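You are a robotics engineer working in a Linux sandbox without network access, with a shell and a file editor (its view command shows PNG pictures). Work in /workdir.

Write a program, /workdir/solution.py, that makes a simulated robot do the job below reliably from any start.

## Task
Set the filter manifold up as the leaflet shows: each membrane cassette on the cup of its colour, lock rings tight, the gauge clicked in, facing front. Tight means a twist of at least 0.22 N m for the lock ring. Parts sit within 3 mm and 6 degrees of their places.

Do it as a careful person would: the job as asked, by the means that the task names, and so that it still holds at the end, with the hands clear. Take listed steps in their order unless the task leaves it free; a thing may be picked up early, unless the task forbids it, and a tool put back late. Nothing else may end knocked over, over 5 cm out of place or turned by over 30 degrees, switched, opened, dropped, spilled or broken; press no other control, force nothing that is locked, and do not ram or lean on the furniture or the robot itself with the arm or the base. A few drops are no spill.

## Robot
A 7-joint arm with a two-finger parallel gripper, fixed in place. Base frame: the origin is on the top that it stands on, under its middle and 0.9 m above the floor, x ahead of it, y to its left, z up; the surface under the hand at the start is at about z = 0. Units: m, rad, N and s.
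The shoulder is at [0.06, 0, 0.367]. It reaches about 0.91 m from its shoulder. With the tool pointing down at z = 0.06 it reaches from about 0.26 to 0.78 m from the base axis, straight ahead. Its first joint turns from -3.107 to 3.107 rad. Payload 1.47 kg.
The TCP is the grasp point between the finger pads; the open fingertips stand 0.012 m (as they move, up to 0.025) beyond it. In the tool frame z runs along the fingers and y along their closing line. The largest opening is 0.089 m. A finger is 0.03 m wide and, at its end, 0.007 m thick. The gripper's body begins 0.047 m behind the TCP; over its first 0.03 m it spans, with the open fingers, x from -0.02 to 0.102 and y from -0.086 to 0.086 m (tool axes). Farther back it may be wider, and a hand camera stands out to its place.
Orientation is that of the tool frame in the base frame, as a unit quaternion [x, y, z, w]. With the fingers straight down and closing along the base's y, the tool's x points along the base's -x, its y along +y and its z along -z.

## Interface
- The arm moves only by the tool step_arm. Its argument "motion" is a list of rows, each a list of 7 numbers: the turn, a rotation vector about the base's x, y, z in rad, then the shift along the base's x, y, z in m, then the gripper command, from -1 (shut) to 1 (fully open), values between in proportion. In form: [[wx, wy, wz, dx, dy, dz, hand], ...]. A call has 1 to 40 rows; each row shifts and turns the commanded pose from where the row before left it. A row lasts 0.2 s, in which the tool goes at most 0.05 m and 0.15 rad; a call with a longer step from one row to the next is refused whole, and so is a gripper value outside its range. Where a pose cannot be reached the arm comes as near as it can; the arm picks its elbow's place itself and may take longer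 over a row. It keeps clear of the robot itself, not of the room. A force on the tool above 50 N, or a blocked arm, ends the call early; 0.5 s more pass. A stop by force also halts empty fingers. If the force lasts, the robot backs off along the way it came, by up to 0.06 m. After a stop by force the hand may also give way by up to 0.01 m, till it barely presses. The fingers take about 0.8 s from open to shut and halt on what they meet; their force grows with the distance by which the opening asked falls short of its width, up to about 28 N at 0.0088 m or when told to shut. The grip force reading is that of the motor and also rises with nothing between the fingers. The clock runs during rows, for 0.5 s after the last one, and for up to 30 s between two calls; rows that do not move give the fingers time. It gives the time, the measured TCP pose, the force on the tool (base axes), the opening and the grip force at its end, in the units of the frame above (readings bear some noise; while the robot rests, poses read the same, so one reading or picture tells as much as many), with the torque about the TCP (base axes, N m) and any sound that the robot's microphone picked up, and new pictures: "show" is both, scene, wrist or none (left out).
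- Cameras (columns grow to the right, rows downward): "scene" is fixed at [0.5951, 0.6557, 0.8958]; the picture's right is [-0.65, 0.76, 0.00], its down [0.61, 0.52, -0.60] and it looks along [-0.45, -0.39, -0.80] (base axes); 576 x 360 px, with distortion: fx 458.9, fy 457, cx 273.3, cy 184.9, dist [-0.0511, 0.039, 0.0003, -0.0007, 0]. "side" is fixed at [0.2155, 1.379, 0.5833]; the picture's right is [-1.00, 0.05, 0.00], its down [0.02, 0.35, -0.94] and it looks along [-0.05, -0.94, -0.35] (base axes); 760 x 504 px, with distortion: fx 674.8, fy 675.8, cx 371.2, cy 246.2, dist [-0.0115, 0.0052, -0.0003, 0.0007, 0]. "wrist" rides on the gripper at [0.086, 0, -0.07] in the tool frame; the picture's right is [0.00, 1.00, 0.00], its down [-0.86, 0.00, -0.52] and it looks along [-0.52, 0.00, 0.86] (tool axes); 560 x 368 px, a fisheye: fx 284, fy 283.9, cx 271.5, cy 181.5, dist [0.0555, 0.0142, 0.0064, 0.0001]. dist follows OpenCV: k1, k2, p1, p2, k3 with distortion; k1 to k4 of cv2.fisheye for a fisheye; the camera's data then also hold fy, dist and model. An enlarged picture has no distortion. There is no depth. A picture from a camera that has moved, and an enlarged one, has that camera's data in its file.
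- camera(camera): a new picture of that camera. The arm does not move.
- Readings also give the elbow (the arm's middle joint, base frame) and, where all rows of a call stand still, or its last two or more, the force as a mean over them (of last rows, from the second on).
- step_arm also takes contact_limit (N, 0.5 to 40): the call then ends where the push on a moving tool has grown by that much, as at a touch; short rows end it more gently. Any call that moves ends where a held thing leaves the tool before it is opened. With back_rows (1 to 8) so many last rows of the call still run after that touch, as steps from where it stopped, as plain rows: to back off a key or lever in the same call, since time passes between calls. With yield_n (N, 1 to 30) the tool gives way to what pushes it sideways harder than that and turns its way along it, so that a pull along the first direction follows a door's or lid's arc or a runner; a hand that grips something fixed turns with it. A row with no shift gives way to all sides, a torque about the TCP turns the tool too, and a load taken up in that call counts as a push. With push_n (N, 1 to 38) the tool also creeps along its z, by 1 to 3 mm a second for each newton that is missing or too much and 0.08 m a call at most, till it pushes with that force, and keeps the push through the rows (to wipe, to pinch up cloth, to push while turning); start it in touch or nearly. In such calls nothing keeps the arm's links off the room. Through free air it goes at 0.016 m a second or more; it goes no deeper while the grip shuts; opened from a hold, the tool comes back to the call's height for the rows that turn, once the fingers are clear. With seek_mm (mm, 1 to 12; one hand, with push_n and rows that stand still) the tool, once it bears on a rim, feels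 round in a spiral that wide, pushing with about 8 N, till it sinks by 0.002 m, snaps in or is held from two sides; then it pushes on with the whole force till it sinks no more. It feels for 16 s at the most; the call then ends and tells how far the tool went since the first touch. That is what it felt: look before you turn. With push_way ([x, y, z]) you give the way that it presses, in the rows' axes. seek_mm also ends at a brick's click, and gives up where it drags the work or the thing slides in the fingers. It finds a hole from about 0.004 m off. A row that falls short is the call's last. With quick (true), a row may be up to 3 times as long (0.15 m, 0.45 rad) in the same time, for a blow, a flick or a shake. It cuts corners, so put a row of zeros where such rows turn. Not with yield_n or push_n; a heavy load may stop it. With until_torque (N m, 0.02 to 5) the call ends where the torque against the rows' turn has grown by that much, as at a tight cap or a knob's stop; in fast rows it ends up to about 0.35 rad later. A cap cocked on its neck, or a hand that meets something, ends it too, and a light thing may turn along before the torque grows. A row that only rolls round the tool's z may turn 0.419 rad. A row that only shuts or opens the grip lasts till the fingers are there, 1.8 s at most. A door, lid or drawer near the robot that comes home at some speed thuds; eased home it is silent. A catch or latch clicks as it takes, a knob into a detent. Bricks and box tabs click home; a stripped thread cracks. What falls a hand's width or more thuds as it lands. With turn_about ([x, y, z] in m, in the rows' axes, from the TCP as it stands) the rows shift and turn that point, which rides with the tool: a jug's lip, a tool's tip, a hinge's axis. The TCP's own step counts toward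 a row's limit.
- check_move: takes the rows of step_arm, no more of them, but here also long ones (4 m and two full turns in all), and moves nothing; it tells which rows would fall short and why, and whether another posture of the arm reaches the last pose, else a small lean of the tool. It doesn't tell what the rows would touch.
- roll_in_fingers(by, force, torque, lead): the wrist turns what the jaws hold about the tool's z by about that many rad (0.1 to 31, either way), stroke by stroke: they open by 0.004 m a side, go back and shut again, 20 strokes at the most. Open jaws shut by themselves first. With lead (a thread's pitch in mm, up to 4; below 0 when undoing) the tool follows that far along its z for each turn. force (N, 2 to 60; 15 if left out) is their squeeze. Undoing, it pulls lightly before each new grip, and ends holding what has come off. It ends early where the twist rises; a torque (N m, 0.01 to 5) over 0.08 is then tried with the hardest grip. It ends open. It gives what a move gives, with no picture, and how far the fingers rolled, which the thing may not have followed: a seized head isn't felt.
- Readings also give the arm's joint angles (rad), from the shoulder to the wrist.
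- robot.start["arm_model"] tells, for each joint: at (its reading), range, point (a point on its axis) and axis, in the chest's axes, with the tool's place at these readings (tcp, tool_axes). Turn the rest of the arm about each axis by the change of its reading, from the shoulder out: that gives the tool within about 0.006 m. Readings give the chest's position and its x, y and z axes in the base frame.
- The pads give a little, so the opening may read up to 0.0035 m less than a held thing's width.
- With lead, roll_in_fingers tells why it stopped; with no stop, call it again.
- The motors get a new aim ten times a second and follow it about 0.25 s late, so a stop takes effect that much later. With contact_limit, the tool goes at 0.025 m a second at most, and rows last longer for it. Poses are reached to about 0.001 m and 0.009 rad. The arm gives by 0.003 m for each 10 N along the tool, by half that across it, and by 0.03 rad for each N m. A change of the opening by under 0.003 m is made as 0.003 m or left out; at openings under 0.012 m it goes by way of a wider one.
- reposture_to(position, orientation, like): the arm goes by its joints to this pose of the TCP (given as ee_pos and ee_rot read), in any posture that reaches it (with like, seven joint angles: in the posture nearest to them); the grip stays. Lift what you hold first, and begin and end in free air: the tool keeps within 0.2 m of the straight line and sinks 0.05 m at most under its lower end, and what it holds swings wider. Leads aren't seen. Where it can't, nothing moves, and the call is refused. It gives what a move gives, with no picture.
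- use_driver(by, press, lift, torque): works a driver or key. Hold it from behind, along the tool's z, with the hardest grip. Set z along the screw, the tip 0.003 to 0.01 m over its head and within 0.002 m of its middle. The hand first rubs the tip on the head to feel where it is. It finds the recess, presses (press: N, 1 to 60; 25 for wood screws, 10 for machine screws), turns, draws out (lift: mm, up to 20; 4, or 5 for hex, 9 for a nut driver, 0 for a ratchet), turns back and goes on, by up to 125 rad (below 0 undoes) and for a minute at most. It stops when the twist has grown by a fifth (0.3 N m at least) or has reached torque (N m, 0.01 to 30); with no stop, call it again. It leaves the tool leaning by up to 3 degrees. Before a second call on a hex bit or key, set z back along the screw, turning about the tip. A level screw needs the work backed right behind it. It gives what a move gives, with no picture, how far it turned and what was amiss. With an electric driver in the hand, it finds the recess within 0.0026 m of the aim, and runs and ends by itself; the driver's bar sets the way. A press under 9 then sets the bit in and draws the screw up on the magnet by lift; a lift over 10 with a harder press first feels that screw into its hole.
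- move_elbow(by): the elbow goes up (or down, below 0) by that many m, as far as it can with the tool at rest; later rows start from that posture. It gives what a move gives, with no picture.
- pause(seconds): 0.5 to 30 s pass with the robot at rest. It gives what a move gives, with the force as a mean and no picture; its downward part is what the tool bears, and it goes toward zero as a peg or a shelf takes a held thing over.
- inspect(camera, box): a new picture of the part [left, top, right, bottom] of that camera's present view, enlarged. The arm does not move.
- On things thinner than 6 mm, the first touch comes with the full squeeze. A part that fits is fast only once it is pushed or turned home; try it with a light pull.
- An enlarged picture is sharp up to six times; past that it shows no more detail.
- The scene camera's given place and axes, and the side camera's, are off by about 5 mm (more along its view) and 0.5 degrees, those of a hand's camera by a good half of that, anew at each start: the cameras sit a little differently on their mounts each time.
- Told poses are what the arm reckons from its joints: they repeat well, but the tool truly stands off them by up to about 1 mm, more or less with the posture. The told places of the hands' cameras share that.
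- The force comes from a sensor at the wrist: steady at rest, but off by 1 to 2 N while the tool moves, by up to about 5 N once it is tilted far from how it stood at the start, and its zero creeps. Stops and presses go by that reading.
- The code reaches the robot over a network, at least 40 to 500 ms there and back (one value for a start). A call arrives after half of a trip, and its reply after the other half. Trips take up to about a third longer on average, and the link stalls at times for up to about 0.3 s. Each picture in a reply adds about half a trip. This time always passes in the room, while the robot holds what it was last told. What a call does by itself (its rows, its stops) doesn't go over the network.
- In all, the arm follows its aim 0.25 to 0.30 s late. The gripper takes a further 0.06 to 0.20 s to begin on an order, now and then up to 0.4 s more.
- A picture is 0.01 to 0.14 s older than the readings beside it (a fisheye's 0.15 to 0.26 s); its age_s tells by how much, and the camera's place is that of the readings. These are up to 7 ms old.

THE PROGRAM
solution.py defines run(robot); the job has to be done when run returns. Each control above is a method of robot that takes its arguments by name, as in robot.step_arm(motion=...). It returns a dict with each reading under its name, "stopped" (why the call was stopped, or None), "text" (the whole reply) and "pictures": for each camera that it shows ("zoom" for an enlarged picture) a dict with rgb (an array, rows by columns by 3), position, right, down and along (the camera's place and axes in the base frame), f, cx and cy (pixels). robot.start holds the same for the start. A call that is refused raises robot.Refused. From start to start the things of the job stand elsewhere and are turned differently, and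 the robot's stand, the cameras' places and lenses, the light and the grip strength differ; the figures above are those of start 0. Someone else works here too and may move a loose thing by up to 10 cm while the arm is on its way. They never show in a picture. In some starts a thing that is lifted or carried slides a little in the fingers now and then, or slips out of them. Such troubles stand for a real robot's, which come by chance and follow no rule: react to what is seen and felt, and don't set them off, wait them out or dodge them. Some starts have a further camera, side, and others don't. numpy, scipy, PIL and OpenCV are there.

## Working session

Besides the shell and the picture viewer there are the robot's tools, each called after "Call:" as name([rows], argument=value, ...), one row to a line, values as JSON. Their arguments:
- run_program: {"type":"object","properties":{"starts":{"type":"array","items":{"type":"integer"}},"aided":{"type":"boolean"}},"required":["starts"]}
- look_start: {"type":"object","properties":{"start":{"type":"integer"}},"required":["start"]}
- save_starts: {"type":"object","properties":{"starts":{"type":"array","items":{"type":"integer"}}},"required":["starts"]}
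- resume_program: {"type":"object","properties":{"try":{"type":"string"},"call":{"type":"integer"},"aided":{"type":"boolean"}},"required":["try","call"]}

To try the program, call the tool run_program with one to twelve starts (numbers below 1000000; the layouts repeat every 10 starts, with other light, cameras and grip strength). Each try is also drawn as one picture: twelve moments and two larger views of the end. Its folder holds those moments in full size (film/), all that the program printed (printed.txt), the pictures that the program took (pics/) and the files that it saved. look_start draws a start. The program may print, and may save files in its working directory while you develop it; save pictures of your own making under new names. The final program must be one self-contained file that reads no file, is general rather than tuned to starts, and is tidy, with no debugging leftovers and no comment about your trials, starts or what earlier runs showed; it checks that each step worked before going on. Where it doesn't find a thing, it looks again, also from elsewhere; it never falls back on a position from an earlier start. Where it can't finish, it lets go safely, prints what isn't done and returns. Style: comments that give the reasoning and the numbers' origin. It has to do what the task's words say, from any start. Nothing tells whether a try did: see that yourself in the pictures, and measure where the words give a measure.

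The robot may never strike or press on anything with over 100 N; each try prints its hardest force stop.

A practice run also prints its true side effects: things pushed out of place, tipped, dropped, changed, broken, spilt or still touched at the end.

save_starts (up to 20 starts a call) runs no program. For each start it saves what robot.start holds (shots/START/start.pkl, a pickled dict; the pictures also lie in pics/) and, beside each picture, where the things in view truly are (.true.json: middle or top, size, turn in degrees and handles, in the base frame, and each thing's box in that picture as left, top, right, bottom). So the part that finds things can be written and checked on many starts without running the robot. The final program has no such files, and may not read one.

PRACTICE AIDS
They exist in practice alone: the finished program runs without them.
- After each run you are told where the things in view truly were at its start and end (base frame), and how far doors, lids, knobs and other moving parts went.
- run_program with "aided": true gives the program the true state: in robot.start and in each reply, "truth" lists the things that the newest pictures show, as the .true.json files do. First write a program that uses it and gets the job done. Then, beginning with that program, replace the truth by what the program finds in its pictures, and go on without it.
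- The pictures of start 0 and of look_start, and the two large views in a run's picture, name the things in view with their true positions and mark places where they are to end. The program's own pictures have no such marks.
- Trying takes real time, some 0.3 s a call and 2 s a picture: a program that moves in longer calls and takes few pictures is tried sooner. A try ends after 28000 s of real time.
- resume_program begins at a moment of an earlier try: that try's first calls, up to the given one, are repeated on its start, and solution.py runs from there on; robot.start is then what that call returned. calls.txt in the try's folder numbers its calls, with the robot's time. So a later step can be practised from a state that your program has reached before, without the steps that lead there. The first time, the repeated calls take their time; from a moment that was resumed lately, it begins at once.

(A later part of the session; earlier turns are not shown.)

View /workdir/runs/046_start56/film.png

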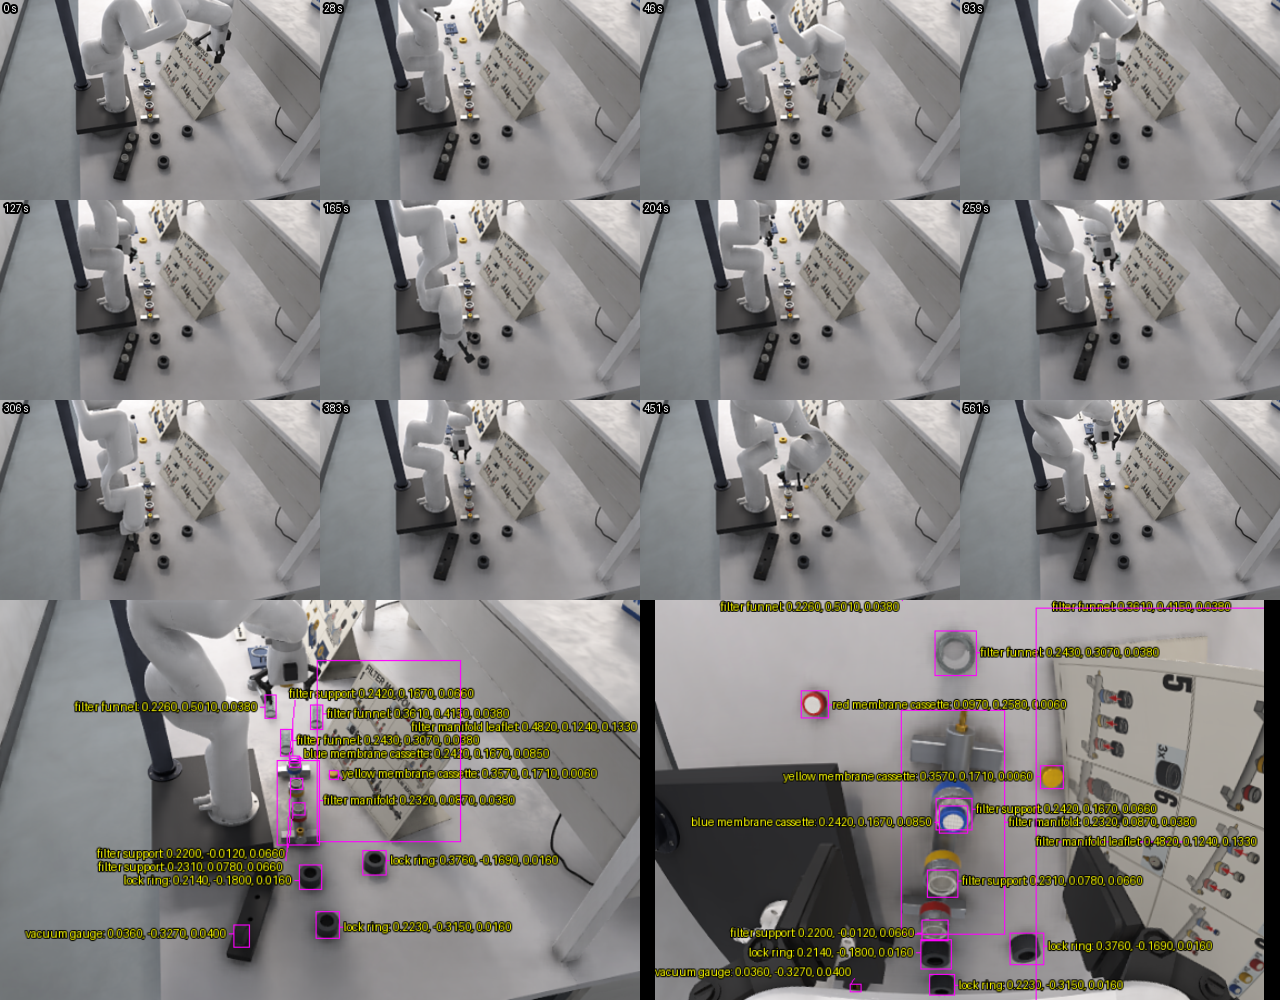

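```bash
cd /workdir; wc -l src/*; cat dev/build.sh; cat dev/chain.py
```

```text
    86 src/a_head.py
    85 src/b_kin.py
   209 src/c_body.py
   114 src/d_arm.py
   288 src/e_see.py
   286 src/f_parts.py
   161 src/g_survey.py
   216 src/h_eye.py
   213 src/i_plan.py
   274 src/j_scout.py
   370 src/k_job.py
  2302 total
#!/bin/bash
# build.sh [dev] : concatenates the sources; with "dev" the logging wrapper is appended
cd /workdir; cat src/[a-y]_*.py > solution.py
if [ "$1" = dev ]; then cat dev/wrap.py >> solution.py; shift; for f in "$@"; do cat $f >> solution.py; done; fi
python -m pyflakes solution.py 2>/dev/null; python -c "import ast;ast.parse(open('/workdir/solution.py').read())"
"""Plans the chain of regrasps from every rest of every kind: chain.py STATE x y"""
exec(open('/workdir/dev/env.py').read())
f=sys.argv[1]; at=np.array([float(sys.argv[2]),float(sys.argv[3]),0])
for kind in [KINDS[k] for k in sys.argv[4].split(',')] if len(sys.argv)>4 else ORDER:
  rests=[a for a in kind.rests if a[2,2]<.99]+([kind.rests[0]@turn(2,np.pi)] if kind is GAUGE else [])
  for axes in rests:
    for yaw in ((0.3,2.0) if axes[2,2]>-.99 else (0,)):
        j,S=job_from(f); t0=time.process_time(); b=j.bench; seat=b.seats_for(kind)[-1 if kind is GAUGE else 1]
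        seat.stack[:]=[k for k in ORDER[:ORDER.index(kind)] if kind is not GAUGE]
        if kind is GAUGE:
            for s in b.seats[:3]: s.stack[:]=ORDER[:4]; s.fast=True
        b.loose=[p for p in b.loose if ORDER.index(p.kind)>ORDER.index(kind) and np.linalg.norm((p.middle-at)[:2])>.06]
        part=Part(kind,shifted(kind.resting(turn(2,yaw)@axes),at),'yellow'); b.add(part); out=f'{kind.name} tilt {np.degrees(angle_between(axes[:,2],UP)):.0f} yaw {yaw}:'
        for _ in range(4):
            r=j.planner.transfer(part,part_stop(part),seat_stop(kind,seat))
            if r: out+=f' seat(w{r[0].width} lean {np.degrees(angle_between(-r[1][:3,2],UP)):.0f})'; break
            for stop in j.planner.parkings(part):
                r=j.planner.transfer(part,part_stop(part),stop)
                if r: break
            if not r: out+=' NONE'; break
            leg=j.planner.leg(part,r[0],r[1],stop); b.loose.remove(part); part=Part(kind,shifted(leg.frame,-stop.drop*UP),'yellow'); b.add(part)
            out+=f' park(w{r[0].width} lean {np.degrees(angle_between(-r[1][:3,2],UP)):.0f} drop {stop.drop*1000:.0f} tilt {np.degrees(angle_between(part.frame[:3,2],UP)):.0f})'
        else: out+=' LOOP'
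        print(out,f'{time.process_time()-t0:.0f}s',flush=True)
```

```bash
cd /workdir; cat src/i_plan.py
```

```text
# ---------------------------------------------------------------------------------------------
# Choosing grasps.  A grasp is the tool's pose in the part's frame.  The hand may lean about the
# fingers' closing line by any angle, which serves beside the stand, far out, and for fallen parts.
# ---------------------------------------------------------------------------------------------
FINGER_GAP = 6 * MM  # between a part and each open finger; parts are measured to about 1 mm
RELEASE_GAP = 3.5 * MM  # less will do for letting go, as the part is then midway between them
SQUEEZE = 10 * MM  # asking for 8.8 mm less than a part's width gives the full grip
CLEAR_HEIGHT = 0.095  # the tallest loose part, a funnel, is 75 mm high
HOVER = 0.075  # from a lock ring, this lifts the fingertips 9 mm clear of its funnel


@cache
def grasp_groups(kind):
    """For each hold and lean, the grasps that are firm and leave the palm clear: (hold, grasps, costs)."""
    groups = []
    for hold in kind.holds:
        width = hold.width * MM
        axis = np.arange(*hold.band, 0.5)[:, None] * MM * UP
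        for lean in np.radians(range(-150, 151, 15)):
            # The part's axis passes through one of these points of the pad, at any height.
            pads = np.array([(x, 0, -back) for x, back in ((0, 0), (-9, 0), (9, 0), (0, 8), (0, 16))]) * MM
            pads = pads[:1 if lean == 0 else 5] + fingertip(width) * UP
            step = max(1, np.ptp(hold.band) // 20) * (1 if lean == 0 else 2)
            heights = np.arange(hold.band[0] - 4, hold.band[1], step) * MM
            axes = turn(2, hold.spin) @ turn(1, np.pi + lean)
            grasps = pose(axes, (heights[:, None, None] * UP - pads @ axes.T).reshape(-1, 3))
            x, _, z = np.moveaxis(carry(np.linalg.inv(grasps), axis) - fingertip(width) * UP, -1, 0)
            touch = (np.abs(x) < PAD_HALF_WIDTH - MM) & (z < 0) & (z > 2 * MM - PAD_LENGTH)
            length = touch.sum(1) * 0.5 * MM
            centre = (touch @ axis[:, 2]) / np.maximum(touch.sum(1), 1)
            costs = 1.3 * abs(lean) + 6 * MM / (length + MM) + 8 * np.abs(centre - kind.middle[2])
            costs += 15 * np.abs(np.sum(touch * x, 1)) / np.maximum(touch.sum(1), 1)
            if kind is GAUGE:  # its head hides its stem from a camera that is under 0.5 rad off its axis
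                costs += 2 * np.maximum(0.85 - angle_between((grasps @ CAMERA_ON_TOOL)[:, :3, 3], UP), 0)
            palm = hand_gap(grasps, hand_balls(width + 2 * FINGER_GAP), kind.bulk)
            good = (length >= (9 if hold.width == 40 else 4) * MM) & (palm > 0)
            if good.any():
                groups.append((hold, grasps[good], costs[good]))
    return sorted(groups, key=lambda group: group[2].min())


@dataclass(eq=False)
class Stop:
    """Where a part is picked up or put down: the poses it may have there, and how far it must rise to be free."""
    frames: np.ndarray
    rise: float = 20 * MM  # the longest stem is 14 mm
    gap: float = RELEASE_GAP
    landmark: tuple = None  # (shape, pose) of what the camera should see there
    seat: Seat = None
    drop: float = 0.0  # how far above its rest the part is let go


def stop_at(kind, frames, **details):
    frames = np.reshape(frames, (-1, 1, 4, 4))
    return Stop((frames if kind is GAUGE else frames @ SPINS).reshape(-1, 4, 4), **details)


def seat_stop(kind, seat):
    rise = (kind.entry - kind.release + 9) * MM
    return stop_at(kind, seat.place_of(kind.release), rise=rise, landmark=(seat.shape, seat.frame), seat=seat)


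def part_stop(part):
    return stop_at(part.kind, part.frame, gap=FINGER_GAP, landmark=(part.kind.shape, part.frame))


def way_in(tools, rise):
    """Four poses for each tool pose: hovering over all loose things, halfway, straight above, and itself."""
    above = shifted(tools, rise * UP)
    hover = shifted(above, -max(0.06 - rise, 0.015) * tools[..., :3, 2])
    hover[..., 2, 3] = np.maximum(hover[..., 2, 3], CLEAR_HEIGHT + 0.025)
    return np.stack([hover, (hover + above) / 2, above, tools], -3)


@dataclass(eq=False)
class Leg:
    """The way in to a stop: the tool's poses, the posture at the first of them, and the part's pose at the last."""
    cost: float
    tools: np.ndarray
    joints: np.ndarray
    frame: np.ndarray


def unhandy(places):
    """The arm has the most ways to reach a place 0.45 m from its column; how far some places are off that."""
    return np.abs(np.linalg.norm(places[..., :2] - SHOULDER[:2], axis=-1) - 0.45)


class Planner:
    def __init__(self, arm, eye, bench):
        self.arm, self.eye, self.bench = arm, eye, bench
        self.refused = []  # tool poses that the robot would not go to, or that did not serve

    def untried(self, tools):
        """Which tool poses differ from all the refused ones, by 4 degrees or 20 mm."""
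        differences = np.abs(tools[..., None, :, :] - np.reshape(self.refused, (-1, 4, 4)))
        return (differences > [0.07, 0.07, 0.07, 0.02]).any((-1, -2)).all(-1)

    def hand_costs(self, part, hold, grasps, stop, slack=0.0):
        """The ways in for all grasps and all the stop's poses, and what each costs in nearness to other things."""
        solids, balls = self.bench.solids(part), hand_balls(hold.width * MM + 2 * stop.gap)
        ways = way_in(stop.frames @ grasps[:, None], stop.rise)
        # What the part stands on is meant to be close.  The tips stand further out once they have closed.
        foot = stop.frames[0, :3, 3]
        under = [solid for solid in solids if solid is BENCH or solid.distance(foot) < 0.03 and solid not in STAND]
        shut = hand_balls(hold.width * MM)
        free = hand_gap(ways[:, :, 3], np.r_[balls, shut[shut[:, 3] == 0]], under) > -slack
        free[free] = self.untried(ways[free][:, 3]) & (hand_gap(ways[free][:, :3], balls, under) > -slack).all(1)
        room = hand_gap(ways[free], balls, [solid for solid in solids if solid not in under]).min(1)
        carried = (ways @ np.linalg.inv(grasps)[:, None, None])[free][:, :2]
        room = np.minimum(room, hand_gap(carried, as_balls(part.kind.corners), solids).min(1) + 6 * MM)
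        costs = np.full(free.shape, np.inf)
        costs[free] = 1.5 * crowding(room, 0.012)
        return ways, costs

    def best_leg(self, part, hold, ways, costs, stop):
        """The best of the ways in for one grasp, counting the arm's posture and the camera's view."""
        opening, best = hold.width * MM + 2 * stop.gap, Leg(np.inf, None, None, None)
        free = np.flatnonzero(np.isfinite(costs))
        rough = costs[free] + rough_postures(ways[free][:, ::3], self.arm.joints)[1].min(-1).max(-1)
        for i, estimate in sorted(zip(free, rough), key=lambda item: item[1])[:10]:
            if estimate >= best.cost:
                break
            cost, joints = posture_path(ways[i], hand_balls(opening), self.bench.solids(part), self.arm.joints)
            if np.isfinite(cost) and stop.landmark:
                others = self.bench.shapes(stop.frames[0, :3, 3], stop.landmark[1])
                share = self.eye.view_from(ways[i, 0], opening).outline(*stop.landmark, 5 * MM, others)[2]
                cost += 3 * max(0.8 - share, 0)
            if cost + costs[i] < best.cost:
                best = Leg(cost + costs[i], ways[i], joints[0], stop.frames[i])
        return best

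    def leg(self, part, hold, grasp, stop):
        """The way to put a held part down at a stop, or None.  It may have slid, so the tips may just touch there."""
        ways, costs = self.hand_costs(part, hold, grasp[None], stop, slack=3.5 * MM)
        leg = self.best_leg(part, hold, ways[0], costs[0], stop) if np.isfinite(costs).any() else None
        return leg if leg and np.isfinite(leg.cost) else None

    def transfer(self, part, start, goal):
        """The best grasp that serves at both stops, as (hold, grasp, leg at the start), or None."""
        best, least = None, np.inf
        for hold, grasps, costs in grasp_groups(part.kind):
            if least < costs.min() + 1.0:  # two legs cost about 1 at the best
                break
            ends = []
            for stop in (start, goal):
                ends.append(self.hand_costs(part, hold, grasps, stop))
                free = np.isfinite(ends[-1][1]).any(1)
                ends, grasps, costs = [(ways[free], more[free]) for ways, more in ends], grasps[free], costs[free]
            # A higher grasp often clears more turns of the hand, and so more postures of the arm.
            barred = sum(np.isinf(more).mean(1) for _, more in ends)
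            promise = costs + barred + sum(more.min(1) for _, more in ends)
            for i in dict.fromkeys([*np.argsort(promise)[:1], *np.argsort(barred + 0.01 * costs)[:1]]):
                first = self.best_leg(part, hold, ends[0][0][i], ends[0][1][i], start)
                if costs[i] + first.cost < least:
                    total = costs[i] + first.cost + self.best_leg(part, hold, ends[1][0][i], ends[1][1][i], goal).cost
                    if total < least:
                        best, least = (hold, grasps[i], first), total
        return best

    def spots(self, part):
        """Up to three spots of bare bench for a part: roomy, handy for the arm, and near where it was."""
        bench, spots = self.bench, []
        bare = bench.bare[:, :3]
        room = np.min([bench.bare[:, 3]] + [solid.distance(bare + 0.07 * UP) for solid in bench.solids(part)
                                            if solid is not BENCH], 0)
        room = np.min([room] + [solid.distance(bare) for solid in bench.things(part)], 0)
        merit = np.minimum(room, 0.14) - 0.25 * unhandy(bare) - 0.08 * np.linalg.norm(bare - part.middle, axis=1)
        for i in np.argsort(-merit):
            if len(spots) < 3 and room[i] > 0.045 and all(np.linalg.norm(bare[i] - spot) > 0.12 for spot in spots):
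                spots.append(bare[i])
        return spots

    def parkings(self, part):
        """Stops at which to put a part down and take it anew, the handiest first.

        Upright is best.  One that is upside down has to go by way of its side, as the hand can't get under it.
        Where the corners of leaning pads would meet the bench first, the part is let go 5 mm above it.
        """
        kind, spots = part.kind, self.spots(part)
        holes = [hole for hole in sorted(self.bench.holes, key=unhandy)
                 if all(np.linalg.norm((hole - other.middle)[:2]) > 0.035 for other in self.bench.loose)]
        upright = pose(turn(2, YAWS if kind is GAUGE else [0]), kind.in_rack * MM * UP)
        side = kind.resting(min(kind.rests, key=lambda axes: abs(axes[2, 2])))
        sides = np.concatenate([SPINS @ side @ SPINS[spin] for spin in (0, 12)])
        stops = [stop_at(kind, shifted(upright, hole)) for hole in holes if kind.in_rack]
        for frames in ([sides] if kind.in_rack else [SPINS, sides]):
            stops += [Stop(shifted(frames, spot + drop * UP), drop=drop) for drop in (0, 5 * MM) for spot in spots]
        return stops

    def stroke(self, seat, tips, width, lengths):
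        """A turn of the upright hand round a seat, with its tips at a height and closed to a width (both in mm).

        It is as many steps of 15 degrees long as there is room for, out of `lengths`.  Returns the tool's
        pose at its start, its angle, and the posture HOVER above that; or None.
        """
        balls, solids = hand_balls(width * MM + 2 * FINGER_GAP), self.bench.solids()
        tools = seat.place_of(tips) @ SPINS[::-1] @ pose(turn(1, np.pi), fingertip(width * MM) * UP)
        around = [solid for solid in solids if solid.distance(seat.place_of(90)[:3, 3]) > 0.01]
        costs, untried = crowding(hand_gap(tools, balls, around), 0.008), self.untried(tools)
        best, least = None, np.inf
        for steps in lengths:
            bother = 6 / max(steps, 1)  # short strokes take many grips
            for first in range(len(tools) if least > bother + 1.5 else 0):
                turns = np.arange(first, first + steps + 1) % len(tools)
                if untried[first] and costs[turns].max() + bother < least:
                    path = np.array([shifted(tools[first], HOVER * UP), *tools[turns]])
                    cost, joints = posture_path(path, balls, solids, self.arm.joints)
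                    if cost + costs[turns].max() + bother < least:
                        best, least = (tools[first], steps * YAWS[1], joints[0]), cost + costs[turns].max() + bother
        return best
```

```bash
cd /workdir; cat src/k_job.py
```

```text
# ---------------------------------------------------------------------------------------------
# Picking, putting and tightening.
# ---------------------------------------------------------------------------------------------
TOUCH = 7.0  # N; the force reading wanders by 2 N while the tool moves
TIGHT = 0.36  # N m; well over the 0.22 asked for, as readings scatter, and under the 0.5 that the pads pass on
PATIENCE = 10  # troubles in a row


@dataclass(eq=False)
class Held:
    part: Part
    hold: Hold
    grasp: np.ndarray
    bumped: bool = False


class Job:
    def __init__(self, robot):
        self.bench = Bench()
        self.arm = Arm(robot)
        self.eye = Eye(self.arm, self.bench)
        self.scout = Scout(self.arm, self.eye, self.bench)
        self.planner = Planner(self.arm, self.eye, self.bench)
        self.held = None
        self.way_out = []  # tool poses that lead from where the hand works back into free air

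    def travel(self, joints, tool):
        """Go to the hover posture for a tool pose."""
        balls = hand_balls(self.arm.opening)
        if self.held:
            balls = np.r_[balls, as_balls(carry(np.linalg.inv(self.held.grasp), self.held.part.kind.corners))]
        arrived = self.arm.travel(joints, balls, self.bench.solids(), CLEAR_HEIGHT)
        if not arrived:
            self.planner.refused.append(tool)
        return arrived

    def go_in(self, tools, step=4 * MM):
        """From the hover down to the last pose, feeling for contact; returns how far short it stopped."""
        self.way_out = [tools[-2], tools[0]]
        if self.arm.move(tools[-2], step=5 * MM, contact_limit=TOUCH):
            self.arm.move(tools[-1], step=step, contact_limit=TOUCH)
        if self.held and self.arm.state["stopped"]:
            self.held.bumped = True
        if "blocked" in str(self.arm.state["stopped"]):
            self.planner.refused.append(tools[-1])
        return self.arm.tool[2, 3] - tools[-1][2, 3]

    def go_out(self):
        while self.way_out:
            if self.arm.tool[2, 3] < self.way_out[0][2, 3] - MM:
                feeling = dict(contact_limit=20) if self.held and len(self.way_out) > 1 else {}
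                if not self.arm.move(self.way_out[0], step=8 * MM, **feeling) and feeling:
                    self.ease()
                    self.let_go()
                    raise Failed("the part is caught")
            del self.way_out[0]

    def ease(self):
        """Take the load off the arm, which would spring by 3 mm for each 10 N when the fingers open."""
        self.arm.move(shifted(self.arm.aim, (self.arm.tool - self.arm.aim)[2, 3] * UP))

    def squeeze(self, hold):
        self.arm.grip(hold.width * MM - SQUEEZE)
        if abs(self.arm.width - hold.width * MM) > 4 * MM:  # the pads give by up to 3.5 mm
            self.arm.grip(hold.width * MM + 2 * FINGER_GAP)
            raise Failed("the fingers did not close on the part")

    def let_go(self):
        hold, self.held, self.arm.holding = self.held.hold, None, None
        self.arm.grip(hold.width * MM + 2 * RELEASE_GAP)

    def measure_part(self, part):
        """Measure a loose part from the hover; returns the change of its pose, or None if it isn't there."""
        view = self.eye.close(part.middle, part.kind.size + 0.012)
        others = self.bench.shapes(part.middle, part.frame)
        frame, quality = locate([view], part.kind, part.frame, 9, others, np.radians([0, -8, 8]))
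        if quality < 0.65 * part.kind.clarity:
            return None
        change, part.frame = frame @ np.linalg.inv(part.frame), frame
        return change

    def measure_grasp(self):
        kind, grasp = self.held.part.kind, self.held.grasp
        view = self.eye.close(carry(self.arm.tool @ np.linalg.inv(grasp), [kind.middle])[0], kind.size + 0.02)
        frame, quality = locate_held(view, kind, view.tool @ np.linalg.inv(grasp), self.held.bumped)
        if quality > 0.5 * kind.clarity:
            self.held.grasp = np.linalg.inv(frame) @ view.tool

    def pick(self, part, goal):
        """Take a part in a grasp that also serves at the goal; False if there is no such grasp."""
        for _ in range(8):
            plan = self.planner.transfer(part, part_stop(part), goal)
            if not plan:
                return False
            hold, grasp, leg = plan
            self.arm.grip(hold.width * MM + 2 * FINGER_GAP)
            if not self.travel(leg.joints, leg.tools[-1]):
                continue
            change = self.measure_part(part)
            if change is None:
                self.planner.refused.append(leg.tools[-1])
                self.bench.loose.remove(part)
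                raise Failed("the part is not seen where it was")
            tools = change @ leg.tools
            if np.abs(tools - leg.tools)[-1, :3, 3].max() > 3 * MM:
                continue
            if not self.arm.reaches(tools[2:]):
                self.planner.refused.append(leg.tools[-1])
                continue
            self.bench.loose.remove(part)
            if self.go_in(tools) > 2 * MM:
                self.planner.refused.append(leg.tools[-1])
                raise Failed("the fingers met something on the way to the part")
            self.squeeze(hold)
            self.held, self.arm.holding = Held(part, hold, grasp), self.arm.width
            self.go_out()
            self.measure_grasp()
            return True
        raise Failed("the part could not be reached")

    def bring(self, stop):
        """Carry the held part over a stop; returns the way in and the part's pose there, or None if there is no way."""
        unseen = 0
        for _ in range(8):
            leg = self.planner.leg(self.held.part, self.held.hold, self.held.grasp, stop)
            if not leg:
                break
            if not self.travel(leg.joints, leg.tools[-1]):
                continue
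            self.measure_grasp()
            frame = leg.frame
            if stop.seat:
                in_hand = (self.held.part.kind.shape, self.arm.tool @ np.linalg.inv(self.held.grasp))
                if not self.scout.measure_seat(stop.seat, in_hand):
                    self.planner.refused += list(frame @ SPINS[[-2, -1, 0, 1, 2]] @ self.held.grasp)
                    unseen += 1
                    if unseen < 2:  # it may show better from another side
                        continue
                    raise Failed("the seat is not seen where it was")
                stop = seat_stop(self.held.part.kind, stop.seat)
                frame = pose(frame[:3, :3], stop.frames[0, :3, 3])
            tools = way_in(frame @ self.held.grasp, stop.rise)
            if np.abs((tools - leg.tools)[-1] * [1, 1, 1, 20]).max() > 0.07:  # 4 degrees or 3.5 mm: plan anew
                continue
            if self.arm.reaches(tools[2:]):
                return tools, frame
            self.planner.refused.append(leg.tools[-1])
        return None

    def park(self, stops):
        """Put the held part down at the first of some stops that takes it; False if none does."""
        for stop in stops:
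            way = self.bring(stop)
            if way and self.go_in(way[0]) < 4 * MM:
                self.bench.add(Part(self.held.part.kind, shifted(way[1], -stop.drop * UP), self.held.part.shade))
                self.let_go()
            self.go_out()
            if not self.held:
                return True
        return False

    def set_down(self):
        """The last resort: lower the held part as it hangs till it touches, over bare bench if the arm gets there."""
        part = self.held.part
        hanging = SPINS @ part.kind.resting((self.arm.tool @ np.linalg.inv(self.held.grasp))[:3, :3])
        with suppress(Failed):
            any(self.bring(Stop(shifted(hanging, spot + 0.02 * UP))) for spot in self.planner.spots(part))
        here, self.arm.holding = self.arm.aim, None
        self.arm.move(shifted(here, -here[2, 3] * UP), step=4 * MM, contact_limit=TOUCH)
        self.ease()
        self.let_go()
        self.way_out = [here]
        self.go_out()

    def fetch(self, kind, seat):
        """Get a part for this seat into the hand, putting it down and taking it anew if no one grasp will do.

        The outermost go first, which makes room for those beside the stand.
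        """
        goal = seat_stop(kind, seat)
        for _ in range(4):
            parts = [p for p in self.bench.loose if p.kind is kind and (kind is not CASSETTE or p.shade == seat.name)]
            if not parts:
                raise Failed("the part has not been found")
            parts.sort(key=lambda part: (part.frame[2, 3] < 0.04, -np.linalg.norm(part.middle - SHOULDER)))
            if any(self.pick(part, goal) for part in parts):
                return
            ways = ((part, stop) for part in parts for stop in self.planner.parkings(part))
            stop = next((stop for part, stop in ways if self.pick(part, stop)), None)
            if not stop or not self.park([stop, *self.planner.parkings(self.held.part)]):
                break
        raise Failed("no grasp was found that brings the part to its seat")

    def insert(self, seat):
        """Lower the held part onto its seat and let go."""
        kind = self.held.part.kind
        for _ in range(3):
            way = self.bring(seat_stop(kind, seat))
            if not way:
                raise Failed("the part can't be brought to its seat as it is held")
            tools, self.arm.heard = way[0], ""
            tools[-1, 2, 3] -= 1.2 * MM  # to be sure of reaching the seat despite the errors in height
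            if self.go_in(tools, 3 * MM) > 1.7 * MM and self.planner.untried(tools[-1]):
                # It may stand on a chamfer, which guides it under a firmer push.
                self.arm.move(shifted(tools[-1], -2 * MM * UP), step=2 * MM, contact_limit=2 * TOUCH)
            if self.arm.tool[2, 3] - tools[-1, 2, 3] < 4.2 * MM:
                if kind is GAUGE:
                    seat.fast = self.press(tools[-1], 24)
                self.ease()
                self.let_go()
                return self.go_out()
            self.go_out()
        raise Failed("the part would not go onto its seat")

    def press(self, tool, force):
        """Push the gauge on till it is heard to click.  That takes up to 20 N, under which the arm gives by 6 mm."""
        if "snap" not in self.arm.heard:
            self.arm.move(shifted(tool, -force * 0.4 * MM * UP), step=1.5 * MM, contact_limit=force)
        return "snap" in self.arm.heard

    def reach_over(self, seat, tips, width, lengths):
        """Hover over a seat for an upright stroke (see Planner.stroke); returns its way in and its angle."""
        self.arm.grip(width * MM + 2 * FINGER_GAP)
        for _ in range(8):
            plan = self.planner.stroke(seat, tips, width, lengths)
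            if not plan:
                break
            (start, angle, joints), before = plan, seat.frame
            sweep = start @ pose(turn(2, np.linspace(0, angle, 4)))
            if self.travel(joints, start) and self.arm.reaches(sweep) and self.scout.measure_seat(seat):
                start = shifted(start, (seat.frame - before)[:3, 3])
                return [shifted(start, height * UP) for height in (HOVER, 0.02, 0)], angle
            self.planner.refused.append(start)
        raise Failed("the hand found no way down onto the seat")

    def press_home(self, seat):
        """Push on the gauge's top with shut fingers, for when it slid between the pads instead of clicking in."""
        tools, _ = self.reach_over(seat, GAUGE.seat + 2 * GAUGE.middle[2] / MM, 0, [0])
        self.arm.grip(0)
        self.arm.heard = ""
        self.go_in(tools)
        heard = self.press(tools[-1], 32)
        self.go_out()
        gauge = self.scout.look_on(seat, seat.stack.pop())
        # It stands 1.4 mm higher before it clicks, so a silent one counts only if it is seen to be down.
        seat.fast = GAUGE in seat.stack and (heard or (gauge.frame - seat.fitted(GAUGE))[2, 3] < 0.7 * MM)

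    def tighten(self, seat):
        """Screw a lock ring down and nip it up.

        The pads take what will be its top 7 mm, which keeps the palm 2 mm above the funnel.
        """
        hold = RING.holds[0]
        tools, angle = self.reach_over(seat, RING.seat + 24, hold.width, [12, 9, 6, 4, 2])
        if self.go_in(tools) > 2 * MM:
            raise Failed("the fingers met something on the way to the ring")
        try:
            twist = self.screw(tools[-1], angle)
        finally:
            self.arm.grip(hold.width * MM + 2 * RELEASE_GAP)
            self.way_out = [shifted(self.arm.aim, HOVER * UP)]
        self.go_out()
        ring = self.scout.look_on(seat, seat.stack.pop(), in_view=True)
        seat.fast = RING in seat.stack and twist > 0.27 and (ring.frame - seat.place_of(RING.seat))[2, 3] < 2 * MM

    def screw(self, start, angle):
        """Turn a ring clockwise in strokes; returns the greatest twist that it was felt to bear.

        The thread takes 19 rad at 0.03 N m; then the twist rises by 0.8 N m a rad.  So the ring is run down
        till the twist rises, and then turned in steps that add 0.06 N m each.  The reading chatters, so three
        of them are averaged.  If it no longer rises, the pads are slipping.
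        """
        def turned():
            return (0.3 - rotation_vector(self.arm.aim[:3, :3] @ start[:3, :3].T)[2]) % (2 * np.pi) - 0.3

        def turn_to(goal, **limits):  # by way of the middle, so that the way round is never in doubt
            return self.arm.move(*start @ pose(turn(2, [(turned() + goal) / 2, goal])), **limits)

        hold, twists, greatest = RING.holds[0], None, 0.0
        for _ in range(int(28 / angle) + 2):
            self.arm.rest()
            zero = self.arm.state["ft_torque"][2]
            self.squeeze(hold)
            while turned() < angle - 0.08:
                if twists is None:
                    twists = None if turn_to(angle, step_angle=0.11, until_torque=0.15) else [0.0, 0.0]
                    continue
                self.arm.move(start @ pose(turn(2, turned() + 0.08)))
                twists.append(self.arm.state["ft_torque"][2] - zero)
                greatest = max(greatest, np.mean(twists[-3:]))
                if greatest > TIGHT or len(twists) > 25:
                    return greatest
                if len(twists) > 8 and np.mean(twists[-5:]) < 0.1:  # it was only a rough spot
                    twists = None
            self.arm.grip(hold.width * MM + 2 * RELEASE_GAP)
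            turn_to(0, step_angle=0.4)
        return greatest

    def fit(self, kind, seat):
        """Do one step of the leaflet, or what is left of it."""
        if kind not in seat.stack:
            self.fetch(kind, seat)
            self.insert(seat)
            self.scout.look_on(seat, kind, in_view=kind is not GAUGE)
            if kind not in seat.stack:
                seat.fast = False
                raise Failed("the part does not sit right")
        if kind in (RING, GAUGE) and not seat.fast:
            (self.tighten if kind is RING else self.press_home)(seat)
            if not seat.fast:
                raise Failed("the part is not fast")

    def regain(self, place, kind, seat):
        """After a trouble at a place in some step: get clear, free the hand and find out how things stand."""
        self.go_out()
        lost = place
        if self.held and not self.park(self.planner.parkings(self.held.part)):
            self.set_down()
            lost = self.arm.tool[:3, 3]
        if self.bench.missing(kind) and kind not in seat.stack and np.linalg.norm((place - seat.middle)[:2]) < 0.06:
            self.scout.look_on(seat, kind)
        self.scout.audit(place)
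        self.scout.search(lost)

    def work(self):
        """Take the leaflet's steps in their order, each time the first that isn't done."""
        self.scout.survey()
        troubles, place = 0, None
        while self.bench.steps_left():
            kind, seat = self.bench.steps_left()[0]
            try:
                if place is not None:
                    self.regain(place, kind, seat)
                    place = None
                else:
                    self.fit(kind, seat)
                    troubles, self.planner.refused = 0, []
            except Failed as trouble:
                print(f"{kind.name} ({seat.name}): {trouble}")
                troubles += 1
                if place is None or isinstance(trouble, Slipped):
                    place = self.arm.tool[:3, 3]
                if isinstance(trouble, Slipped):
                    self.let_go()
                if troubles > PATIENCE:
                    raise Failed("too many troubles in a row") from trouble

    def leave(self):
        """Get the hand empty and clear."""
        with suppress(Failed):
            self.go_out()
        if self.held:
            self.set_down()
        raised = shifted(self.arm.aim, 0.05 * UP)
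        if self.arm.reaches([raised]):
            self.arm.move(raised, contact_limit=2 * TOUCH)


def run(robot):
    job = Job(robot)
    try:
        job.work()
    except (Failed, robot.Refused) as trouble:
        left = ", ".join(f"{kind.name} ({seat.name})" for kind, seat in job.bench.steps_left())
        print(f"Stopped: {trouble}.  Not done: {left or 'the whole job'}.")
    else:
        print("The manifold is set up.")
    job.leave()
```

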